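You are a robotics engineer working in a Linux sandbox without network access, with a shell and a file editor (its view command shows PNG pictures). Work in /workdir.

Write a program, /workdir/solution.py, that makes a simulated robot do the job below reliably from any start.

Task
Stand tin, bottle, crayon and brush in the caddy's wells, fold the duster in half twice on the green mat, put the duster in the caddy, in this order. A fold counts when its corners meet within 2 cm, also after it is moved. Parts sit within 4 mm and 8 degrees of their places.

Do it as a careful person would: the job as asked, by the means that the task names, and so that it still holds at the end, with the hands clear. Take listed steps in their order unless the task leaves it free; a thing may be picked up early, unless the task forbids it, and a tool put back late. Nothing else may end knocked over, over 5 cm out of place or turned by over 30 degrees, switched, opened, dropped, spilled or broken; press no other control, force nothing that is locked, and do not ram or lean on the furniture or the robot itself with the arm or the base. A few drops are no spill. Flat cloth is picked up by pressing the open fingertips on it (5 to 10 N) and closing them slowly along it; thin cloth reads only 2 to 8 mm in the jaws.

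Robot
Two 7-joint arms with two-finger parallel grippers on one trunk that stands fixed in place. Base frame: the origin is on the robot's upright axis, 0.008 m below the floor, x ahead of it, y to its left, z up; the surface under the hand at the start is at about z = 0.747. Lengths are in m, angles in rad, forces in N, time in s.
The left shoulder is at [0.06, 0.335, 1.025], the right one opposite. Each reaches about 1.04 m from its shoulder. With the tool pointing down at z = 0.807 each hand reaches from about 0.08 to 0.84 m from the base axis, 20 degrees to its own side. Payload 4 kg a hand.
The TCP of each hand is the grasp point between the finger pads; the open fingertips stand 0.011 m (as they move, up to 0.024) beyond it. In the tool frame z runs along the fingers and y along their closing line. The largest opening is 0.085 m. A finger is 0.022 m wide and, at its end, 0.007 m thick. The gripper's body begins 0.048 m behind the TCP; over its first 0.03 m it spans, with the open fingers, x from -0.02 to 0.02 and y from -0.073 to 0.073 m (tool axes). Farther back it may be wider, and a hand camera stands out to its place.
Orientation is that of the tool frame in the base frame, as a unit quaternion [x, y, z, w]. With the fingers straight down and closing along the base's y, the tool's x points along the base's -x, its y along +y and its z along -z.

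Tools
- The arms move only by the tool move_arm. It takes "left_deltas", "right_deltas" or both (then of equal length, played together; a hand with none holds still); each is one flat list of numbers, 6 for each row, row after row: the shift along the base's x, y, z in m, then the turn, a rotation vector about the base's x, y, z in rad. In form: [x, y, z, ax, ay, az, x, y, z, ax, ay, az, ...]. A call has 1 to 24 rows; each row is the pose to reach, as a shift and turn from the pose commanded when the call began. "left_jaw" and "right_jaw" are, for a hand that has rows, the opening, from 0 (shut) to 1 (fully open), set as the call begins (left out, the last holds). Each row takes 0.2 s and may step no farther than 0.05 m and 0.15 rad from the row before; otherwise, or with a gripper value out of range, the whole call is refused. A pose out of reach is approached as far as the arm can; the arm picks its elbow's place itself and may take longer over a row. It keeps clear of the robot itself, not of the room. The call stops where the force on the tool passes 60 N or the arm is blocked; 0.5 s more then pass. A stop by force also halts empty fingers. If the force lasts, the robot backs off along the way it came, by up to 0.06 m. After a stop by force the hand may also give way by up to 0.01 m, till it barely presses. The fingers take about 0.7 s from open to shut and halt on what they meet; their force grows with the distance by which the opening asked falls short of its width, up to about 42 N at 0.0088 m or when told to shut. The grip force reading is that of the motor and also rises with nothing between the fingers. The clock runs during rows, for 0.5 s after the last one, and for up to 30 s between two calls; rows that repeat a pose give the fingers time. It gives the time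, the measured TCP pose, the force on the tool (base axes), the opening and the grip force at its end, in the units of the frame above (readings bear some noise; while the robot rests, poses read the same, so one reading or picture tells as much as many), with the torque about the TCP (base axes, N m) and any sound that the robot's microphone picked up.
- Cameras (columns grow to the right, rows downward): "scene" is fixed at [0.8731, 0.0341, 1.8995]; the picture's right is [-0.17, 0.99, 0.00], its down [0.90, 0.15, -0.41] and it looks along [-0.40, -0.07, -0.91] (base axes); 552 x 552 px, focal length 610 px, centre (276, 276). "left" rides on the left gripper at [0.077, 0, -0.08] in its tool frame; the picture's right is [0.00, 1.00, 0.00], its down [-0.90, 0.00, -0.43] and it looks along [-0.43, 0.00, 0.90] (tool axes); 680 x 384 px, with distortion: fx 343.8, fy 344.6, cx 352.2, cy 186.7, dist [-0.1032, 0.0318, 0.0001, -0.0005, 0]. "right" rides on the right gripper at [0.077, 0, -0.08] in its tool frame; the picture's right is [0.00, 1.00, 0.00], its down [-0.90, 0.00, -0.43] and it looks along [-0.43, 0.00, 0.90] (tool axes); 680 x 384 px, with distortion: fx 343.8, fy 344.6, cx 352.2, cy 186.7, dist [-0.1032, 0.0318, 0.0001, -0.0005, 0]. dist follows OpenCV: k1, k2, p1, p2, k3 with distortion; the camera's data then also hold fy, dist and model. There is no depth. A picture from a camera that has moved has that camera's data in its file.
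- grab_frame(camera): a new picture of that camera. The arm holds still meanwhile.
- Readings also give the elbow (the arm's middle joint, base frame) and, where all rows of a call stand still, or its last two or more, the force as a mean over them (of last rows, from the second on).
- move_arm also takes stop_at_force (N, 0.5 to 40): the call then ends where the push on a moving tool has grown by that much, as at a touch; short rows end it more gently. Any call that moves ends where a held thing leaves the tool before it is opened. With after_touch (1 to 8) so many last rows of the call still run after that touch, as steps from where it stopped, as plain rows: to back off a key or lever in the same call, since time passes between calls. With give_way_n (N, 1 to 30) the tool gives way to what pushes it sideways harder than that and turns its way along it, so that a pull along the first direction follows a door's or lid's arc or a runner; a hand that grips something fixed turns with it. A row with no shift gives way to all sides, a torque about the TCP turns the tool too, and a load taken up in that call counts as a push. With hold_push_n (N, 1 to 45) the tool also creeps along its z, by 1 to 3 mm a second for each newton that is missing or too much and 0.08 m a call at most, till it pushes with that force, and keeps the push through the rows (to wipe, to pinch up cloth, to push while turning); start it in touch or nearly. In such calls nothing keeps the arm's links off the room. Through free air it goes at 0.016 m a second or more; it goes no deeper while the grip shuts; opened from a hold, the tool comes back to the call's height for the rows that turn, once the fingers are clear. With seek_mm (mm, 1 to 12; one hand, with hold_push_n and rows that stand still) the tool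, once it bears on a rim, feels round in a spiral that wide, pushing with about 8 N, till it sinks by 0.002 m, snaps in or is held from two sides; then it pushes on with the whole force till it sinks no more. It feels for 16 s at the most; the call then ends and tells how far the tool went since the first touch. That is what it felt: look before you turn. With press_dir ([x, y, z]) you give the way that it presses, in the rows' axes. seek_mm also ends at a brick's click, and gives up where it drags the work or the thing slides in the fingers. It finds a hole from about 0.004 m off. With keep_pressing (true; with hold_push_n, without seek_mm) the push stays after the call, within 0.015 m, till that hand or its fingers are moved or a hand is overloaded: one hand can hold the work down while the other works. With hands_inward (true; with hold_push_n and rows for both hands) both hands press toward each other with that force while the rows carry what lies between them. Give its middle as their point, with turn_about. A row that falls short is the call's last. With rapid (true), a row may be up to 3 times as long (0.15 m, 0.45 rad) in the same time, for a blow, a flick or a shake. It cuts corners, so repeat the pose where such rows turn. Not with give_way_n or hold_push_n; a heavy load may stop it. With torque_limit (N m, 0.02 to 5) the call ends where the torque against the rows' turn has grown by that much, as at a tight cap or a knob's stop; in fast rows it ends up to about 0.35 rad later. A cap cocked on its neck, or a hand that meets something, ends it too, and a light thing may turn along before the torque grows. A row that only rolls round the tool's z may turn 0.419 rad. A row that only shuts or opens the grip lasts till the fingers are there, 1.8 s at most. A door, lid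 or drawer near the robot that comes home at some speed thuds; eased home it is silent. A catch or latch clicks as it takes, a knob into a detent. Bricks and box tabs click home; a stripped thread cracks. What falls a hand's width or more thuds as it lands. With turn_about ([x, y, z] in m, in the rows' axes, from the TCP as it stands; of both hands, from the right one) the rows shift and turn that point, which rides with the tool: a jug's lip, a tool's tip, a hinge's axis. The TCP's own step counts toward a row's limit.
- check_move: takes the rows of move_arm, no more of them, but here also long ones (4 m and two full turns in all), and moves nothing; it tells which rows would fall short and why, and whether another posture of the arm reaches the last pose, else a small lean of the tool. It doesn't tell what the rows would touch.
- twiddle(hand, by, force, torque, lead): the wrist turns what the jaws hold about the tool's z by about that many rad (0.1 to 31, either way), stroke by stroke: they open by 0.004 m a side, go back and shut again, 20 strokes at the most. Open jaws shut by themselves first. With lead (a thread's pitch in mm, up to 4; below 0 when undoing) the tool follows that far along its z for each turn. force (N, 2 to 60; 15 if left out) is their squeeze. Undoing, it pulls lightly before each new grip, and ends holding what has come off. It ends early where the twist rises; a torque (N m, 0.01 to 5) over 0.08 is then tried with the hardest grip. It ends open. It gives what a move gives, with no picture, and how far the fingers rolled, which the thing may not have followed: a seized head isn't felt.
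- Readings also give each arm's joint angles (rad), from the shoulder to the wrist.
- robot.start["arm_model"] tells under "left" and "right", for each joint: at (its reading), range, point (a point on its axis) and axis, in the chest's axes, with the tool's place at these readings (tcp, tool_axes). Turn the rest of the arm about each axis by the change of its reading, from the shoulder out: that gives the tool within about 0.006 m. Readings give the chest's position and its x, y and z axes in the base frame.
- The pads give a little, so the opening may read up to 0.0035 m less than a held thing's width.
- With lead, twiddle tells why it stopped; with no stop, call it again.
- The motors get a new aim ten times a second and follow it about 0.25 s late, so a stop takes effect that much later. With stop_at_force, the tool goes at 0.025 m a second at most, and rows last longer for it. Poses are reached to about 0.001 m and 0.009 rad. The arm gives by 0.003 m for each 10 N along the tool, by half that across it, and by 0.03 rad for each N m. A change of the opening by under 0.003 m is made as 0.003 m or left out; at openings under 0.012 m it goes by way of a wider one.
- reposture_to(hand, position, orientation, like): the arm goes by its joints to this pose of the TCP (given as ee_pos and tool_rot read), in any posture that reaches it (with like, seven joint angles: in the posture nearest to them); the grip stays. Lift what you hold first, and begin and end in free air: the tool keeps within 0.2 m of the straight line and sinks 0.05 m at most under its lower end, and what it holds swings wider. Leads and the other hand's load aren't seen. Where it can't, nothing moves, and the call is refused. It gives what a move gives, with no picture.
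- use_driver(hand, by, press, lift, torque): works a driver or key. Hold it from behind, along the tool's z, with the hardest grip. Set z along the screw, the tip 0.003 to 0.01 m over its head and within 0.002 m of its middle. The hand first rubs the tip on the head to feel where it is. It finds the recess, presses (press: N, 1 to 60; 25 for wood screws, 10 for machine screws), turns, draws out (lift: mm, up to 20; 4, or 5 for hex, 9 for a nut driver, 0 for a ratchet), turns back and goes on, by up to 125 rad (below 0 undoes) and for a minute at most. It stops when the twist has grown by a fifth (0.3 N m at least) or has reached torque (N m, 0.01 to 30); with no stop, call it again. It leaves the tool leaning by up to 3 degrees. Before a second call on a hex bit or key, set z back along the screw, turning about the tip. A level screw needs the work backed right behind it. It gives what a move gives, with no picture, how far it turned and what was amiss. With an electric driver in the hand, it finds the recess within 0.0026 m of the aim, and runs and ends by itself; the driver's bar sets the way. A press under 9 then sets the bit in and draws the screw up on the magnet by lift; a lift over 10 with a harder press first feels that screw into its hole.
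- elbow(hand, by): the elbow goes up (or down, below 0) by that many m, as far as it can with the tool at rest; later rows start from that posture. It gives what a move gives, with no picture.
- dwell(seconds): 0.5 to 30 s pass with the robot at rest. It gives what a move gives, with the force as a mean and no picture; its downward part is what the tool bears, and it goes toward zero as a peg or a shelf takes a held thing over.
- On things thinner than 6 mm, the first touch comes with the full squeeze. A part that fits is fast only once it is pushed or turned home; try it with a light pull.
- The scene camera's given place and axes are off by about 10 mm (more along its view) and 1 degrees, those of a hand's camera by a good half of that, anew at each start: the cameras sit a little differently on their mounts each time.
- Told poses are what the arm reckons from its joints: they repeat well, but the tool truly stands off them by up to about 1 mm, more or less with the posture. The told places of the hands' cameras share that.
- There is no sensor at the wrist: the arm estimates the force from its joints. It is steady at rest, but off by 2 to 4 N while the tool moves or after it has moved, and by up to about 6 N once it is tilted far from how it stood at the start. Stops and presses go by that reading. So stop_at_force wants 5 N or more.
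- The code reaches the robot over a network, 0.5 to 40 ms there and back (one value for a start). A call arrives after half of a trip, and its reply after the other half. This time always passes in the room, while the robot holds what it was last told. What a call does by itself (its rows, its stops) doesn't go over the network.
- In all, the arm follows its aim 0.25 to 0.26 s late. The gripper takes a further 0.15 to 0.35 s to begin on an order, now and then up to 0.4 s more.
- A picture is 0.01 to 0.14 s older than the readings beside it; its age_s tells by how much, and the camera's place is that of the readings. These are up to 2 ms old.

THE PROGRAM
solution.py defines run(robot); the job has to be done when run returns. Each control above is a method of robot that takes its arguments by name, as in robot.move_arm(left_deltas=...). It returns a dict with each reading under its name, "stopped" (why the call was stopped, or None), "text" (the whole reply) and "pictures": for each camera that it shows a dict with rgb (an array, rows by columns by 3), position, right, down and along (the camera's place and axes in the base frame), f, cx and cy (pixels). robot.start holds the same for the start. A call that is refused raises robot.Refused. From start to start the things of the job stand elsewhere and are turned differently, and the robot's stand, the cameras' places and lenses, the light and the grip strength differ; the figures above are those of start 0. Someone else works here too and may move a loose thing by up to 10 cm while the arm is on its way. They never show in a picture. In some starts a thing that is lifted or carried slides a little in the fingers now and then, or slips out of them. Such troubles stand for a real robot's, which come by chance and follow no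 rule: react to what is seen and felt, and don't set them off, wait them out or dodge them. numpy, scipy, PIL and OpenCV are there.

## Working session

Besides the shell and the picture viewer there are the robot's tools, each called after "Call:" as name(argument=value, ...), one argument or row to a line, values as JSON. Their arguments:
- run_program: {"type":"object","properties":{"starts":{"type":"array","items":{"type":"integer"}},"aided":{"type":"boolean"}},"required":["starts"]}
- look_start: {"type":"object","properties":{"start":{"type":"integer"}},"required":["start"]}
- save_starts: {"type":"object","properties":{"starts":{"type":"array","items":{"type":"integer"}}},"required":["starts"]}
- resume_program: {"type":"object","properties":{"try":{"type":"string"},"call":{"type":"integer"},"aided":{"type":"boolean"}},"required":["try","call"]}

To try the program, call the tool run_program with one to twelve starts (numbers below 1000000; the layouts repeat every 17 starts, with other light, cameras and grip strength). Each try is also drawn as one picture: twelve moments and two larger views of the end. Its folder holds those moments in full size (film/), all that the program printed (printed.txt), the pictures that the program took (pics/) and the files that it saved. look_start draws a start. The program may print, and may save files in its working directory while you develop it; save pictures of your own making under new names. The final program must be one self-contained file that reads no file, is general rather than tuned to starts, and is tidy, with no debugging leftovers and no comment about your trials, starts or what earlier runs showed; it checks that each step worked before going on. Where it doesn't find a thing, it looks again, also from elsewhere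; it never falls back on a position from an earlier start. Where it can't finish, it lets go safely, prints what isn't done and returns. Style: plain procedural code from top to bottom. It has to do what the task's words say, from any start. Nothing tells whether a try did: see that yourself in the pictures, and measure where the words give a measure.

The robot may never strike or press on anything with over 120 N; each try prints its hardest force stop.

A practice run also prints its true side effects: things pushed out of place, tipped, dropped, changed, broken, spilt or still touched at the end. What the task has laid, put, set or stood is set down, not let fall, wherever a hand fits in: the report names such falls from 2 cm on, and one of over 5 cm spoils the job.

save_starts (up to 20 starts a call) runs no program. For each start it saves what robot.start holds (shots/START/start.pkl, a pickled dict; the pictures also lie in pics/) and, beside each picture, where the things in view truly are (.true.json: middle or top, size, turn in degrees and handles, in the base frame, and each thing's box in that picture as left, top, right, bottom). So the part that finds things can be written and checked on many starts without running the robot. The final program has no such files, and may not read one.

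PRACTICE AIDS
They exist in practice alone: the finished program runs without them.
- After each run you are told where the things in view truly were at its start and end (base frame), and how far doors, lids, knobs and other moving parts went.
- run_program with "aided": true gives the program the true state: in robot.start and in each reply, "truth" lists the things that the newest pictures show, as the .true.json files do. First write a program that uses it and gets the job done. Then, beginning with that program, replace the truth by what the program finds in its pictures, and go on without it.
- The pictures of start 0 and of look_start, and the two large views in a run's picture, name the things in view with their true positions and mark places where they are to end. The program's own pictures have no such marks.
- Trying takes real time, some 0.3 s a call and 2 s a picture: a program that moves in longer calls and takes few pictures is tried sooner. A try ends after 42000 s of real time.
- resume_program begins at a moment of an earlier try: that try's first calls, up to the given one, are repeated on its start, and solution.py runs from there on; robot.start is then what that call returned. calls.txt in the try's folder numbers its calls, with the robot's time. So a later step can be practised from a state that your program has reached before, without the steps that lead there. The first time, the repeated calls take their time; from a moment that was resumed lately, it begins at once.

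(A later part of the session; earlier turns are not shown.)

Call:
run_program(
  starts=[136,137,138,139,140,141,142,143,145,147,148,149],
  aided=true,
)

```text
start 136: the program ran to its end; ended at 784 s after 434 calls; force stops 0; side effects: none; picture: runs/110_start136/film.png
truly, at the start (base frame, m): caddy middle [0.52, -0.303, 0.75], turned -90.0 degrees; wax tin middle [0.63, -0.096, 0.751], turned 56.0 degrees; oil bottle middle [0.489, 0.094, 0.776], turned 161.0 degrees; filler crayon middle [0.357, -0.073, 0.77], turned -85.0 degrees; buffing brush middle [0.454, -0.053, 0.753], turned -118.0 degrees; duster middle [0.513, 0.213, 0.754], its own corners [[0.633, 0.247, 0.739], [0.535, 0.224, 0.737], [0.391, 0.116, 0.737], [0.512, 0.274, 0.737]], 25% lying open; green mat top [0.649, -0.023, 0.737], turned 89.0 degrees; caddy top [0.487, -0.303, 0.742], turned 90.0 degrees; short divider middle [0.572, -0.536, 0.752], turned -91.0 degrees
truly, at the end (base frame, m): caddy middle [0.52, -0.303, 0.75], turned -90.0 degrees; wax tin middle [0.634, -0.222, 0.763], turned 40.0 degrees; oil bottle middle [0.635, -0.284, 0.788], turned 162.0 degrees; filler crayon middle [0.635, -0.337, 0.782], turned 172.0 degrees; buffing brush middle [0.636, -0.391, 0.765], turned -179.0 degrees; duster middle [0.6, 0.165, 0.74], its own corners [[0.716, 0.255, 0.737], [0.523, 0.365, 0.75], [0.4, 0.085, 0.737], [0.686, -0.038, 0.742]], 89% lying open; green mat top [0.649, -0.023, 0.737], turned 89.0 degrees; caddy top [0.487, -0.303, 0.742], turned 90.0 degrees; cherry insert middle [0.377, 0.617, 0.774], turned -91.0 degrees; drawer pull middle [0.371, -0.562, 0.758], turned -91.0 degrees; drawer pull middle [0.37, -0.622, 0.758], turned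 -91.0 degrees; cherry insert middle [0.427, 0.615, 0.774], turned -91.0 degrees; cherry insert middle [0.477, 0.614, 0.774], turned -91.0 degrees; long divider middle [0.445, -0.588, 0.752], turned -91.0 degrees; scrap tray middle [0.447, 0.472, 0.748], turned -91.0 degrees; cherry insert middle [0.527, 0.613, 0.774], turned -91.0 degrees

start 137: the program ran to its end; ended at 858 s after 478 calls; force stops 0; side effects: none; picture: runs/110_start137/film.png
truly, at the start (base frame, m): caddy middle [0.531, -0.255, 0.758], turned -82.0 degrees; wax tin middle [0.651, -0.068, 0.759], turned 115.0 degrees; oil bottle middle [0.569, -0.01, 0.784], turned -135.0 degrees; filler crayon middle [0.477, 0.09, 0.778], turned -122.0 degrees; buffing brush middle [0.391, -0.058, 0.761], turned 42.0 degrees; duster middle [0.501, 0.246, 0.764], its own corners [[0.6, 0.312, 0.747], [0.522, 0.251, 0.745], [0.428, 0.105, 0.745], [0.507, 0.301, 0.747]], 25% lying open; green mat top [0.618, 0.039, 0.745], turned 96.0 degrees; caddy top [0.499, -0.259, 0.75], turned 98.0 degrees; short divider middle [0.608, -0.48, 0.76], turned -84.0 degrees; drawer pull middle [0.412, -0.531, 0.766], turned -84.0 degrees; long divider middle [0.49, -0.548, 0.76], turned -84.0 degrees; short divider middle [0.612, -0.522, 0.76], turned -84.0 degrees; drawer side middle [0.617, -0.565, 0.773], turned -84.0 degrees; drawer pull middle [0.419, -0.591, 0.766], turned -84.0 degrees; scrap tray middle [0.352, 0.503, 0.756], turned -84.0 degrees; drawer side middle [0.622, -0.609, 0.773], turned -84.0 degrees
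truly, at the end (base frame, m): caddy middle [0.531, -0.255, 0.758], turned -82.0 degrees; wax tin middle [0.634, -0.16, 0.771], turned 94.0 degrees; oil bottle middle [0.642, -0.223, 0.796], turned 156.0 degrees; filler crayon middle [0.649, -0.274, 0.79], turned 140.0 degrees; buffing brush middle [0.656, -0.329, 0.773], turned 8.0 degrees; duster middle [0.584, 0.084, 0.75], its own corners [[0.654, 0.021, 0.745], [0.686, 0.052, 0.751], [0.684, 0.034, 0.748], [0.672, 0.038, 0.746]], 27% lying open; green mat top [0.618, 0.039, 0.745], turned 96.0 degrees; caddy top [0.499, -0.259, 0.75], turned 98.0 degrees; cherry insert middle [0.364, 0.648, 0.782], turned -84.0 degrees; cherry insert middle [0.414, 0.654, 0.782], turned -84.0 degrees; drawer pull middle [0.412, -0.531, 0.766], turned -84.0 degrees; drawer pull middle [0.419, -0.591, 0.766], turned -84.0 degrees; scrap tray middle [0.352, 0.503, 0.756], turned -84.0 degrees; shelf unit middle [0.502, 0.655, 0.793], turned -84.0 degrees; long divider middle [0.49, -0.548, 0.76], turned -84.0 degrees; drawer end middle [0.42, -0.802, 0.773], turned -84.0 degrees

start 138: the program ran to its end; ended at 267 s after 125 calls; force stops 0; side effects: none; picture: runs/110_start138/film.png
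truly, at the start (base frame, m): caddy middle [0.625, -0.274, 0.752], turned -80.0 degrees; wax tin middle [0.49, -0.112, 0.753], turned 163.0 degrees; oil bottle middle [0.617, -0.022, 0.779], turned 168.0 degrees; filler crayon middle [0.589, -0.128, 0.772], turned 173.0 degrees; buffing brush middle [0.561, 0.058, 0.755], turned 101.0 degrees; duster middle [0.52, 0.252, 0.758], its own corners [[0.632, 0.278, 0.74], [0.528, 0.262, 0.74], [0.391, 0.161, 0.74], [0.537, 0.309, 0.742]], 26% lying open; green mat top [0.706, 0.01, 0.739], turned 99.0 degrees; caddy top [0.592, -0.279, 0.744], turned 100.0 degrees; scrap tray middle [0.419, 0.462, 0.75], turned -81.0 degrees; drawer pull middle [0.526, -0.569, 0.76], turned -81.0 degrees
truly, at the end (base frame, m): caddy middle [0.623, -0.268, 0.752], turned -79.0 degrees; wax tin middle [0.721, -0.169, 0.765], turned 154.0 degrees; oil bottle middle [0.75, -0.244, 0.783], turned 64.0 degrees; filler crayon middle [0.589, -0.128, 0.772], turned 173.0 degrees; buffing brush middle [0.561, 0.058, 0.755], turned 101.0 degrees; duster middle [0.52, 0.252, 0.758], its own corners [[0.632, 0.278, 0.74], [0.528, 0.262, 0.74], [0.391, 0.161, 0.74], [0.537, 0.309, 0.742]], 26% lying open; green mat top [0.706, 0.01, 0.739], turned 99.0 degrees; caddy top [0.59, -0.274, 0.744], turned 101.0 degrees; cherry insert middle [0.375, 0.599, 0.776], turned -81.0 degrees; cherry insert middle [0.425, 0.607, 0.776], turned -81.0 degrees; cherry insert middle [0.474, 0.615, 0.776], turned -81.0 degrees; scrap tray middle [0.419, 0.462, 0.75], turned -81.0 degrees; drawer pull middle [0.526, -0.569, 0.76], turned -81.0 degrees; shelf unit middle [0.562, 0.62, 0.787], turned -81.0 degrees; long divider middle [0.604, -0.583, 0.755],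 turned -81.0 degrees

start 139: the program ran to its end; ended at 573 s after 321 calls; force stops 0; side effects: none; picture: runs/110_start139/film.png
truly, at the start (base frame, m): caddy middle [0.572, -0.255, 0.758], turned -89.0 degrees; wax tin middle [0.335, -0.208, 0.759], turned 110.0 degrees; oil bottle middle [0.563, -0.01, 0.785], turned 88.0 degrees; filler crayon middle [0.345, -0.102, 0.778], turned 124.0 degrees; buffing brush middle [0.424, 0.009, 0.761], turned 34.0 degrees; duster middle [0.537, 0.18, 0.764], its own corners [[0.644, 0.217, 0.746], [0.554, 0.187, 0.746], [0.489, 0.108, 0.749], [0.551, 0.218, 0.755]], 20% lying open; green mat top [0.622, -0.061, 0.745], turned 88.0 degrees; caddy top [0.539, -0.256, 0.75], turned 91.0 degrees; scrap tray middle [0.422, 0.435, 0.756], turned -92.0 degrees; short divider middle [0.543, -0.573, 0.761], turned -92.0 degrees; drawer pull middle [0.342, -0.598, 0.766], turned -92.0 degrees; short divider middle [0.542, -0.615, 0.761], turned -92.0 degrees
truly, at the end (base frame, m): caddy middle [0.575, -0.257, 0.758], turned -88.0 degrees; wax tin middle [0.685, -0.172, 0.772], turned 9.0 degrees; oil bottle middle [0.688, -0.235, 0.797], turned 107.0 degrees; filler crayon middle [0.689, -0.286, 0.79], turned 138.0 degrees; buffing brush middle [0.694, -0.343, 0.773], turned -175.0 degrees; duster middle [0.556, -0.263, 0.753], its own corners [[0.631, -0.185, 0.751], [0.619, -0.181, 0.752], [0.618, -0.177, 0.753], [0.628, -0.199, 0.751]], 26% lying open; green mat top [0.622, -0.061, 0.745], turned 88.0 degrees; caddy top [0.542, -0.258, 0.75], turned 92.0 degrees; cherry insert middle [0.353, 0.58, 0.782], turned -92.0 degrees; cherry insert middle [0.403, 0.579, 0.782], turned -92.0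 degrees; drawer pull middle [0.342, -0.598, 0.766], turned -92.0 degrees; drawer pull middle [0.34, -0.658, 0.766], turned -92.0 degrees; cherry insert middle [0.453, 0.578, 0.782], turned -92.0 degrees; long divider middle [0.416, -0.625, 0.761], turned -92.0 degrees; cherry insert middle [0.503, 0.576, 0.782], turned -92.0 degrees; scrap tray middle [0.422, 0.435, 0.756], turned -92.0 degrees

start 140: the program ran to its end; ended at 694 s after 380 calls; force stops 0; side effects: none; picture: runs/110_start140/film.png
truly, at the start (base frame, m): caddy middle [0.743, -0.21, 0.752], turned 94.0 degrees; wax tin middle [0.628, -0.019, 0.754], turned -160.0 degrees; oil bottle middle [0.593, 0.092, 0.779], turned 9.0 degrees; filler crayon middle [0.527, -0.165, 0.772], turned 31.0 degrees; buffing brush middle [0.426, 0.028, 0.756], turned 114.0 degrees; duster middle [0.47, 0.297, 0.758], its own corners [[0.595, 0.311, 0.743], [0.495, 0.295, 0.74], [0.363, 0.205, 0.74], [0.486, 0.342, 0.74]], 25% lying open; green mat top [0.686, 0.054, 0.74], turned 102.0 degrees; caddy top [0.775, -0.208, 0.744], turned -86.0 degrees; drawer pull middle [0.538, -0.534, 0.76], turned -78.0 degrees; short divider middle [0.728, -0.464, 0.755], turned -78.0 degrees; long divider middle [0.617, -0.543, 0.755], turned -78.0 degrees; drawer pull middle [0.551, -0.593, 0.76], turned -78.0 degrees; short divider middle [0.736, -0.505, 0.755], turned -78.0 degrees; drawer side middle [0.745, -0.547, 0.768], turned -78.0 degrees; scrap tray middle [0.374, 0.489, 0.75], turned -78.0 degrees
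truly, at the end (base frame, m): caddy middle [0.743, -0.21, 0.752], turned 94.0 degrees; wax tin middle [0.635, -0.298, 0.766], turned 176.0 degrees; oil bottle middle [0.631, -0.235, 0.791], turned 14.0 degrees; filler crayon middle [0.627, -0.183, 0.784], turned 82.0 degrees; buffing brush middle [0.624, -0.129, 0.768], turned -177.0 degrees; duster middle [0.571, 0.126, 0.749], its own corners [[0.456, 0.15, 0.74], [0.479, 0.142, 0.74], [0.652, 0.193, 0.74], [0.607, 0.193, 0.742]], 27% lying open; green mat top [0.686, 0.054, 0.74], turned 102.0 degrees; caddy top [0.775, -0.208, 0.744], turned -86.0 degrees; cherry insert middle [0.274, 0.614, 0.777], turned -78.0 degrees; cherry insert middle [0.322, 0.624, 0.777], turned -78.0 degrees; cherry insert middle [0.371, 0.635, 0.777], turned -78.0 degrees; cherry insert middle [0.42, 0.645, 0.777], turned -78.0 degrees; scrap tray middle [0.374, 0.489, 0.75], turned -78.0 degrees; shelf unit middle [0.508, 0.655, 0.787], turned -78.0 degrees; drawer pull middle [0.538, -0.534, 0.76], turned -78.0 degrees; drawer pull middle [0.551, -0.593, 0.76], turned -78.0 degrees

start 141: the program ran to its end; ended at 820 s after 430 calls; force stops 0; side effects: none; picture: runs/110_start141/film.png
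truly, at the start (base frame, m): caddy middle [0.691, -0.337, 0.751], turned -108.0 degrees; wax tin middle [0.711, -0.089, 0.753], turned 138.0 degrees; oil bottle middle [0.523, -0.134, 0.778], turned 33.0 degrees; filler crayon middle [0.466, -0.216, 0.771], turned 11.0 degrees; buffing brush middle [0.465, -0.054, 0.755], turned -159.0 degrees; duster middle [0.574, 0.148, 0.756], its own corners [[0.695, 0.167, 0.742], [0.602, 0.155, 0.739], [0.468, 0.046, 0.739], [0.599, 0.199, 0.739]], 25% lying open; green mat top [0.73, -0.123, 0.738], turned 88.0 degrees; caddy top [0.659, -0.327, 0.743], turned 72.0 degrees; scrap tray middle [0.535, 0.375, 0.749], turned -92.0 degrees
truly, at the end (base frame, m): caddy middle [0.691, -0.337, 0.751], turned -108.0 degrees; wax tin middle [0.826, -0.297, 0.765], turned 117.0 degrees; oil bottle middle [0.805, -0.355, 0.79], turned 28.0 degrees; filler crayon middle [0.788, -0.406, 0.783], turned -9.0 degrees; buffing brush middle [0.771, -0.458, 0.767], turned 162.0 degrees; duster middle [0.6, 0.064, 0.749], its own corners [[0.501, 0.068, 0.751], [0.758, 0.07, 0.755], [0.496, 0.067, 0.749], [0.543, 0.07, 0.739]], 32% lying open; green mat top [0.73, -0.123, 0.738], turned 88.0 degrees; caddy top [0.659, -0.327, 0.743], turned 72.0 degrees; cherry insert middle [0.468, 0.521, 0.775], turned -92.0 degrees; drawer pull middle [0.444, -0.657, 0.759], turned -92.0 degrees; cherry insert middle [0.518, 0.519, 0.775], turned -92.0 degrees; drawer pull middle [0.442, -0.717, 0.759], turned -92.0 degrees; cherry insert middle [0.568, 0.517, 0.775], turned -92.0 degrees; long divider middle [0.518, -0.685, 0.754], turned -92.0 degrees; cherry insert middle [0.618, 0.515, 0.775], turned -92.0 degrees; scrap tray middle [0.535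, 0.375, 0.749], turned -92.0 degrees

start 142: the program ran to its end; ended at 650 s after 372 calls; force stops 0; side effects: none; picture: runs/110_start142/film.png
truly, at the start (base frame, m): caddy middle [0.56, -0.394, 0.746], turned -94.0 degrees; wax tin middle [0.687, -0.182, 0.747], turned 175.0 degrees; oil bottle middle [0.567, -0.223, 0.773], turned -139.0 degrees; filler crayon middle [0.671, -0.087, 0.766], turned -92.0 degrees; buffing brush middle [0.472, -0.118, 0.749], turned -67.0 degrees; duster middle [0.602, 0.101, 0.754], its own corners [[0.708, 0.139, 0.736], [0.63, 0.099, 0.734], [0.484, 0.029, 0.734], [0.631, 0.167, 0.734]], 24% lying open; green mat top [0.725, -0.088, 0.733], turned 87.0 degrees; caddy top [0.527, -0.392, 0.738], turned 86.0 degrees; drawer pull middle [0.436, -0.62, 0.754], turned -93.0 degrees; short divider middle [0.637, -0.599, 0.749], turned -93.0 degrees; long divider middle [0.51, -0.649, 0.749], turned -93.0 degrees; short divider middle [0.635, -0.641, 0.749], turned -93.0 degrees; drawer pull middle [0.433, -0.68, 0.754], turned -93.0 degrees; drawer side middle [0.633, -0.684, 0.761], turned -93.0 degrees
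truly, at the end (base frame, m): caddy middle [0.563, -0.397, 0.746], turned -93.0 degrees; wax tin middle [0.681, -0.322, 0.76], turned 156.0 degrees; oil bottle middle [0.678, -0.384, 0.785], turned -107.0 degrees; filler crayon middle [0.675, -0.436, 0.778], turned -163.0 degrees; buffing brush middle [0.674, -0.493, 0.761], turned 179.0 degrees; duster middle [0.541, -0.391, 0.741], its own corners [[0.616, -0.324, 0.743], [0.623, -0.317, 0.739], [0.624, -0.319, 0.739], [0.609, -0.327, 0.746]], 27% lying open; green mat top [0.725, -0.088, 0.733], turned 87.0 degrees; caddy top [0.53, -0.395, 0.738], turned 87.0 degrees; drawer pull middle [0.436, -0.62, 0.754], turned -93.0 degrees; drawer pull middle [0.433, -0.68, 0.754], turned -93.0 degrees; long divider middle [0.51, -0.649, 0.749], turned -93.0 degrees; scrap tray middle [0.532, 0.412, 0.744], turned -93.0 degrees

start 143: the program ran to its end; ended at 834 s after 432 calls; force stops 0; side effects: none; picture: runs/110_start143/film.png
truly, at the start (base frame, m): caddy middle [0.574, -0.454, 0.757], turned -110.0 degrees; wax tin middle [0.596, -0.234, 0.758], turned -120.0 degrees; oil bottle middle [0.516, -0.048, 0.784], turned 117.0 degrees; filler crayon middle [0.448, -0.14, 0.777], turned -85.0 degrees; buffing brush middle [0.693, -0.225, 0.76], turned -62.0 degrees; duster middle [0.603, 0.074, 0.763], its own corners [[0.723, 0.096, 0.745], [0.628, 0.071, 0.744], [0.505, -0.026, 0.745], [0.583, 0.154, 0.745]], 25% lying open; green mat top [0.654, -0.172, 0.744], turned 77.0 degrees; caddy top [0.543, -0.442, 0.749], turned 70.0 degrees; short divider middle [0.478, -0.66, 0.76], turned -103.0 degrees; short divider middle [0.469, -0.701, 0.76], turned -103.0 degrees; drawer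 side middle [0.459, -0.743, 0.772], turned -103.0 degrees; long divider middle [0.344, -0.687, 0.76], turned -103.0 degrees; drawer side middle [0.449, -0.787, 0.772], turned -103.0 degrees; scrap tray middle [0.551, 0.353, 0.755], turned -103.0 degrees
truly, at the end (base frame, m): caddy middle [0.574, -0.454, 0.757], turned -110.0 degrees; wax tin middle [0.708, -0.418, 0.771], turned -137.0 degrees; oil bottle middle [0.688, -0.475, 0.796], turned 111.0 degrees; filler crayon middle [0.67, -0.525, 0.789], turned 168.0 degrees; buffing brush middle [0.651, -0.577, 0.772], turned 159.0 degrees; duster middle [0.658, 0.057, 0.759], its own corners [[0.588, 0.153, 0.745], [0.615, 0.005, 0.745], [0.653, 0.061, 0.749], [0.54, 0.063, 0.75]], 24% lying open; green mat top [0.654, -0.172, 0.744], turned 77.0 degrees; caddy top [0.543, -0.443, 0.749], turned 70.0 degrees; drawer pull middle [0.276, -0.646, 0.765], turned -103.0 degrees; drawer pull middle [0.263, -0.705, 0.765], turned -103.0 degrees; long divider middle [0.344, -0.687, 0.76], turned -103.0 degrees; short divider middle [0.478, -0.66, 0.76], turned -103.0 degrees; short divider middle [0.469, -0.701, 0.76], turned -103.0 degrees; drawer side middle [0.459, -0.743, 0.772], turned -103.0 degrees; drawer side middle [0.449, -0.787, 0.772], turned -103.0 degrees

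start 145: the program ran to its end; ended at 582 s after 348 calls; force stops 0; side effects: none; picture: runs/110_start145/film.png
truly, at the start (base frame, m): caddy middle [0.65, -0.247, 0.753], turned -83.0 degrees; wax tin middle [0.73, 0.034, 0.754], turned 69.0 degrees; oil bottle middle [0.419, -0.089, 0.779], turned -35.0 degrees; filler crayon middle [0.628, -0.038, 0.773], turned 32.0 degrees; buffing brush middle [0.438, 0.008, 0.756], turned 139.0 degrees; duster middle [0.494, 0.223, 0.755], its own corners [[0.59, 0.293, 0.74], [0.486, 0.231, 0.74], [0.417, 0.109, 0.74], [0.555, 0.178, 0.74]], 26% lying open; green mat top [0.693, 0.015, 0.74], turned 104.0 degrees; caddy top [0.618, -0.251, 0.745], turned 97.0 degrees; drawer pull middle [0.573, -0.579, 0.761], turned -76.0 degrees; scrap tray middle [0.362, 0.435, 0.751], turned -76.0 degrees
truly, at the end (base frame, m): caddy middle [0.65, -0.247, 0.753], turned -83.0 degrees; wax tin middle [0.755, -0.152, 0.766], turned 46.0 degrees; oil bottle middle [0.762, -0.215, 0.791], turned -9.0 degrees; filler crayon middle [0.768, -0.266, 0.785], turned 68.0 degrees; buffing brush middle [0.775, -0.322, 0.768], turned -173.0 degrees; duster middle [0.63, -0.259, 0.748], its own corners [[0.687, -0.17, 0.747], [0.691, -0.171, 0.747], [0.69, -0.173, 0.745], [0.681, -0.169, 0.748]], 26% lying open; green mat top [0.693, 0.015, 0.74], turned 104.0 degrees; caddy top [0.618, -0.251, 0.745], turned 97.0 degrees; cherry insert middle [0.353, 0.581, 0.777], turned -76.0 degrees; cherry insert middle [0.401, 0.593, 0.777], turned -76.0 degrees; shelf unit middle [0.489, 0.607, 0.788], turned -76.0 degrees; scrap tray middle [0.362, 0.435, 0.751], turned -76.0 degrees; drawer pull middle [0.573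, -0.579, 0.761], turned -76.0 degrees; drawer pull middle [0.587, -0.637, 0.761], turned -76.0 degrees

start 147: the program ran to its end; ended at 594 s after 361 calls; force stops 0; side effects: none; picture: runs/110_start147/film.png
truly, at the start (base frame, m): caddy middle [0.739, -0.237, 0.755], turned -71.0 degrees; wax tin middle [0.421, 0.064, 0.756], turned 0.0 degrees; oil bottle middle [0.43, -0.052, 0.781], turned 67.0 degrees; filler crayon middle [0.477, -0.168, 0.775], turned 15.0 degrees; buffing brush middle [0.591, -0.015, 0.758], turned 123.0 degrees; duster middle [0.468, 0.251, 0.761], its own corners [[0.587, 0.304, 0.745], [0.49, 0.256, 0.742], [0.387, 0.123, 0.742], [0.452, 0.325, 0.742]], 28% lying open; green mat top [0.702, 0.046, 0.742], turned 99.0 degrees; caddy top [0.708, -0.247, 0.747], turned 109.0 degrees; drawer pull middle [0.528, -0.534, 0.762], turned -81.0 degrees; scrap tray middle [0.411, 0.495, 0.753], turned -81.0 degrees; short divider middle [0.72, -0.473, 0.757], turned -81.0 degrees; long divider middle [0.606, -0.547, 0.757], turned -81.0 degrees; drawer pull middle [0.537, -0.594, 0.762], turned -81.0 degrees; short divider middle [0.727, -0.514, 0.757], turned -81.0 degrees
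truly, at the end (base frame, m): caddy middle [0.739, -0.237, 0.755], turned -71.0 degrees; wax tin middle [0.821, -0.124, 0.768], turned -24.0 degrees; oil bottle middle [0.843, -0.183, 0.793], turned 58.0 degrees; filler crayon middle [0.858, -0.232, 0.787], turned 126.0 degrees; buffing brush middle [0.876, -0.285, 0.77], turned -161.0 degrees; duster middle [0.73, -0.251, 0.749], its own corners [[0.774, -0.152, 0.75], [0.768, -0.157, 0.748], [0.767, -0.154, 0.751], [0.768, -0.156, 0.75]], 26% lying open; green mat top [0.702, 0.046, 0.742], turned 99.0 degrees; caddy top [0.708, -0.247, 0.747], turned 109.0 degrees; cherry insert middle [0.316, 0.625, 0.779], turned -81.0 degrees; cherry insert middle [0.365, 0.633, 0.779], turned -81.0 degrees; cherry insert middle [0.415, 0.641, 0.779], turned -81.0 degrees; cherry insert middle [0.464, 0.649, 0.779], turned -81.0 degrees; scrap tray middle [0.411, 0.495, 0.753], turned -81.0 degrees; drawer pull middle [0.528, -0.534, 0.762], turned -81.0 degrees; drawer pull middle [0.537, -0.594, 0.762], turned -81.0 degrees; shelf unit middle [0.552, 0.655, 0.79], turned -81.0 degrees

start 148: the program ran to its end; ended at 849 s after 422 calls; force stops 0; side effects: none; picture: runs/110_start148/film.png
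truly, at the start (base frame, m): caddy middle [0.495, -0.105, 0.758], turned -176.0 degrees; wax tin middle [0.352, 0.119, 0.759], turned 85.0 degrees; oil bottle middle [0.624, 0.196, 0.784], turned 50.0 degrees; filler crayon middle [0.407, 0.155, 0.778], turned 40.0 degrees; buffing brush middle [0.576, 0.114, 0.761], turned -164.0 degrees; duster middle [0.473, 0.398, 0.766], its own corners [[0.573, 0.458, 0.745], [0.492, 0.406, 0.745], [0.38, 0.27, 0.745], [0.473, 0.454, 0.745]], 27% lying open; green mat top [0.607, 0.163, 0.745], turned 98.0 degrees; caddy top [0.493, -0.072, 0.75], turned 4.0 degrees
truly, at the end (base frame, m): caddy middle [0.495, -0.105, 0.758], turned -176.0 degrees; wax tin middle [0.584, -0.212, 0.771], turned 33.0 degrees; oil bottle middle [0.522, -0.217, 0.796], turned 0.0 degrees; filler crayon middle [0.471, -0.221, 0.79], turned -2.0 degrees; buffing brush middle [0.415, -0.226, 0.773], turned 95.0 degrees; duster middle [0.594, 0.309, 0.748], its own corners [[0.53, 0.52, 0.747], [0.699, 0.35, 0.745], [0.67, 0.113, 0.766], [0.408, 0.238, 0.756]], 82% lying open; green mat top [0.607, 0.163, 0.745], turned 98.0 degrees; caddy top [0.493, -0.072, 0.75], turned 4.0 degrees; scrap tray middle [0.323, 0.616, 0.756], turned -82.0 degrees; drawer pull middle [0.434, -0.475, 0.766], turned -82.0 degrees; cherry insert middle [0.279, 0.754, 0.782], turned -82.0 degrees; cherry insert middle [0.23, 0.746, 0.782], turned -82.0 degrees; cherry insert middle [0.329, 0.761, 0.782], turned -82.0 degrees; drawer end middle [0.444, -0.686, 0.773], turned -82.0 degrees; drawer pull middle [0.425, -0.415, 0.766], turned -82.0 degrees; cherry insert middle [0.378, 0.768, 0.782], turned -82.0 degrees

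start 149: the program ran to its end; ended at 875 s after 454 calls; force stops 0; side effects: none; picture: runs/110_start149/film.png
truly, at the start (base frame, m): caddy middle [0.512, -0.404, 0.744], turned 75.0 degrees; wax tin middle [0.469, -0.027, 0.746], turned 107.0 degrees; oil bottle middle [0.656, -0.132, 0.771], turned 0.0 degrees; filler crayon middle [0.644, -0.203, 0.764], turned -68.0 degrees; buffing brush middle [0.393, -0.205, 0.748], turned 74.0 degrees; duster middle [0.546, 0.145, 0.753], its own corners [[0.671, 0.151, 0.734], [0.571, 0.143, 0.732], [0.419, 0.109, 0.732], [0.585, 0.189, 0.737]], 24% lying open; green mat top [0.669, -0.101, 0.731], turned 90.0 degrees; caddy top [0.544, -0.413, 0.736], turned -105.0 degrees; drawer pull middle [0.399, -0.644, 0.752], turned -90.0 degrees; short divider middle [0.6, -0.615, 0.747], turned -90.0 degrees; long divider middle [0.474, -0.669, 0.747], turned -90.0 degrees; drawer pull middle [0.399, -0.704, 0.752], turned -90.0 degrees; short divider middle [0.599, -0.657, 0.747], turned -90.0 degrees; drawer side middle [0.599, -0.7, 0.759], turned -90.0 degrees; scrap tray middle [0.458, 0.391, 0.742], turned -90.0 degrees
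truly, at the end (base frame, m): caddy middle [0.512, -0.404, 0.744], turned 75.0 degrees; wax tin middle [0.381, -0.451, 0.758], turned 63.0 degrees; oil bottle middle [0.398, -0.391, 0.783], turned 2.0 degrees; filler crayon middle [0.412, -0.341, 0.776], turned -35.0 degrees; buffing brush middle [0.425, -0.288, 0.76], turned 165.0 degrees; duster middle [0.599, 0.151, 0.733], its own corners [[0.771, 0.28, 0.732], [0.463, 0.323, 0.737], [0.434, 0.01, 0.74], [0.718, 0.003, 0.732]], 94% lying open; green mat top [0.669, -0.101, 0.731], turned 90.0 degrees; caddy top [0.544, -0.413, 0.736], turned -105.0 degrees; drawer pull middle [0.399, -0.644, 0.752], turned -90.0 degrees; drawer pull middle [0.399, -0.704, 0.752], turned -90.0 degrees; long divider middle [0.474, -0.669, 0.747], turned -90.0 degrees; scrap tray middle [0.458, 0.391, 0.742], turned -90.0 degrees; short divider middle [0.6, -0.615, 0.747], turned -90.0 degrees
```

```bash
cd /workdir; python3 dev/s.py 110
```

```text
110_start136   22x!x! 22xc 20ch 19c 16ooch 56ch 109 Stopped: the duster would not lie flat
110_start137   23c 33! 23och 47! 18ch 52ch 96 99
       104:FOLD1 [0.161 0.331]['gaps [317, 309, 9, 24, 326, 300]']
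       118:FOLD2 [0.177 0.156]['gaps [44, 12, 18, 24, 32, 20]'] REDO
      119 Stopped: the duster would not stay folded
110_start138   47 Stopped: the bottle was not found
110_start139   17ch 97 101
       54:FOLD1 [0.161 0.323]['gaps [311, 312, 9, 18, 318, 305]']
       68:FOLD2 [0.162 0.158]['gaps [4, 20, 3, 19, 4, 19]']
       78:STOWED [0.155 0.168]['gaps [12, 24, 4, 14, 15, 20]']
110_start140   22oc! 19ch 52ch 95 98
       84:FOLD1 [0.162 0.331]['gaps [30, 4, 305, 318, 322, 302]']~
       98:FOLD2 [0.237 0.142]['gaps [24, 45, 180, 157, 200, 137]'] REDO
      99 Stopped: the duster would not stay folded
110_start141   22xch 41x~ 32ch 88~ 34!x~ 27ch 94c 99 Stopped: the duster would not lie flat
110_start142   22ch 56ch 97 99
       69:FOLD1 [0.162 0.322]['gaps [311, 314, 2, 5, 313, 313]']
       83:FOLD2 [0.161 0.16 ]['gaps [4, 9, 2, 6, 4, 9]']
       93:STOWED [0.157 0.162]['gaps [10, 18, 2, 8, 10, 18]']
110_start143   23xx 18och 97ch 49c!h 96c! 35x 99 Stopped: the duster would not lie flat
110_start145   24och 91~ 96 99
       63:FOLD1 [0.162 0.323]['gaps [315, 316, 9, 19, 317, 315]']
       77:FOLD2 [0.163 0.16 ]['gaps [6, 5, 8, 4, 4, 6]']
       87:STOWED [0.157 0.163]['gaps [4, 10, 2, 6, 4, 10]']
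110_start147   25! 26!xch 98 101 102
       60:FOLD1 [0.165 0.329]['gaps [7, 9, 311, 309, 317, 304]']
       74:FOLD2 [0.164 0.161]['gaps [6, 3, 6, 4, 1, 4]']
       84:STOWED [0.153 0.161]['gaps [8, 2, 4, 7, 7, 2]']
110_start148   24c! 26ch 91ch 46ch 74c~ 29ch 107 Stopped: the duster would not lie flat
110_start149   22ch 56c!h 86ch 46ch 95ch 66xch 116 Stopped: the duster would not lie flat
```

```bash
cd /workdir && ls dev && wc -l dev/[a-h]_*.py dev/z_run.py dev/x_dbg.py && python3 dev/s.py 110
```

```text
a_motion.py
b_vision.py
c_things.py
cal.pkl
chk.py
count
d_stand.py
e1.py
e2.py
e3.py
e_sight.py
f1.py
f_cloth.py
fan.py
full.py
g_air.py
g_spread.py
h_fold.py
held.pkl
l.sh
last.sh
m0.png
m1.png
m2.png
meas.py
mk.sh
mont.py
off.py
off2.py
old_f_spread.txt
old_g_spread.txt
old_g_spread2.txt
old_h_fold.txt
old_h_fold2.txt
r.sh
rp
rp.py
s.py
sub.py
t.png
t1.py
t2.py
t3.py
t4.py
t5.py
t6.py
t7.py
t8.py
t9.py
tile.py
v.sh
v2.py
w.sh
x_dbg.py
y1.py
y10.py
y11.py
y12.py
y13.py
y14.py
y2.py
y3.py
y4.py
y5.py
y6.py
y7.py
y8.py
y9.py
z_run.py
zoom.py
   271 dev/a_motion.py
   280 dev/b_vision.py
   188 dev/c_things.py
   405 dev/d_stand.py
   106 dev/e_sight.py
   165 dev/f_cloth.py
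   134 dev/g_air.py
   115 dev/g_spread.py
   255 dev/h_fold.py
    35 dev/z_run.py
   107 dev/x_dbg.py
  2061 total
110_start136   22x!x! 22xc 20ch 19c 16ooch 56ch 109 Stopped: the duster would not lie flat
110_start137   23c 33! 23och 47! 18ch 52ch 96 99
       104:FOLD1 [0.161 0.331]['gaps [317, 309, 9, 24, 326, 300]']
       118:FOLD2 [0.177 0.156]['gaps [44, 12, 18, 24, 32, 20]'] REDO
      119 Stopped: the duster would not stay folded
110_start138   47 Stopped: the bottle was not found
110_start139   17ch 97 101
       54:FOLD1 [0.161 0.323]['gaps [311, 312, 9, 18, 318, 305]']
       68:FOLD2 [0.162 0.158]['gaps [4, 20, 3, 19, 4, 19]']
       78:STOWED [0.155 0.168]['gaps [12, 24, 4, 14, 15, 20]']
110_start140   22oc! 19ch 52ch 95 98
       84:FOLD1 [0.162 0.331]['gaps [30, 4, 305, 318, 322, 302]']~
       98:FOLD2 [0.237 0.142]['gaps [24, 45, 180, 157, 200, 137]'] REDO
      99 Stopped: the duster would not stay folded
110_start141   22xch 41x~ 32ch 88~ 34!x~ 27ch 94c 99 Stopped: the duster would not lie flat
110_start142   22ch 56ch 97 99
       69:FOLD1 [0.162 0.322]['gaps [311, 314, 2, 5, 313, 313]']
       83:FOLD2 [0.161 0.16 ]['gaps [4, 9, 2, 6, 4, 9]']
       93:STOWED [0.157 0.162]['gaps [10, 18, 2, 8, 10, 18]']
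110_start143   23xx 18och 97ch 49c!h 96c! 35x 99 Stopped: the duster would not lie flat
110_start145   24och 91~ 96 99
       63:FOLD1 [0.162 0.323]['gaps [315, 316, 9, 19, 317, 315]']
       77:FOLD2 [0.163 0.16 ]['gaps [6, 5, 8, 4, 4, 6]']
       87:STOWED [0.157 0.163]['gaps [4, 10, 2, 6, 4, 10]']
110_start147   25! 26!xch 98 101 102
       60:FOLD1 [0.165 0.329]['gaps [7, 9, 311, 309, 317, 304]']
       74:FOLD2 [0.164 0.161]['gaps [6, 3, 6, 4, 1, 4]']
       84:STOWED [0.153 0.161]['gaps [8, 2, 4, 7, 7, 2]']
110_start148   24c! 26ch 91ch 46ch 74c~ 29ch 107 Stopped: the duster would not lie flat
110_start149   22ch 56c!h 86ch 46ch 95ch 66xch 116 Stopped: the duster would not lie flat
```

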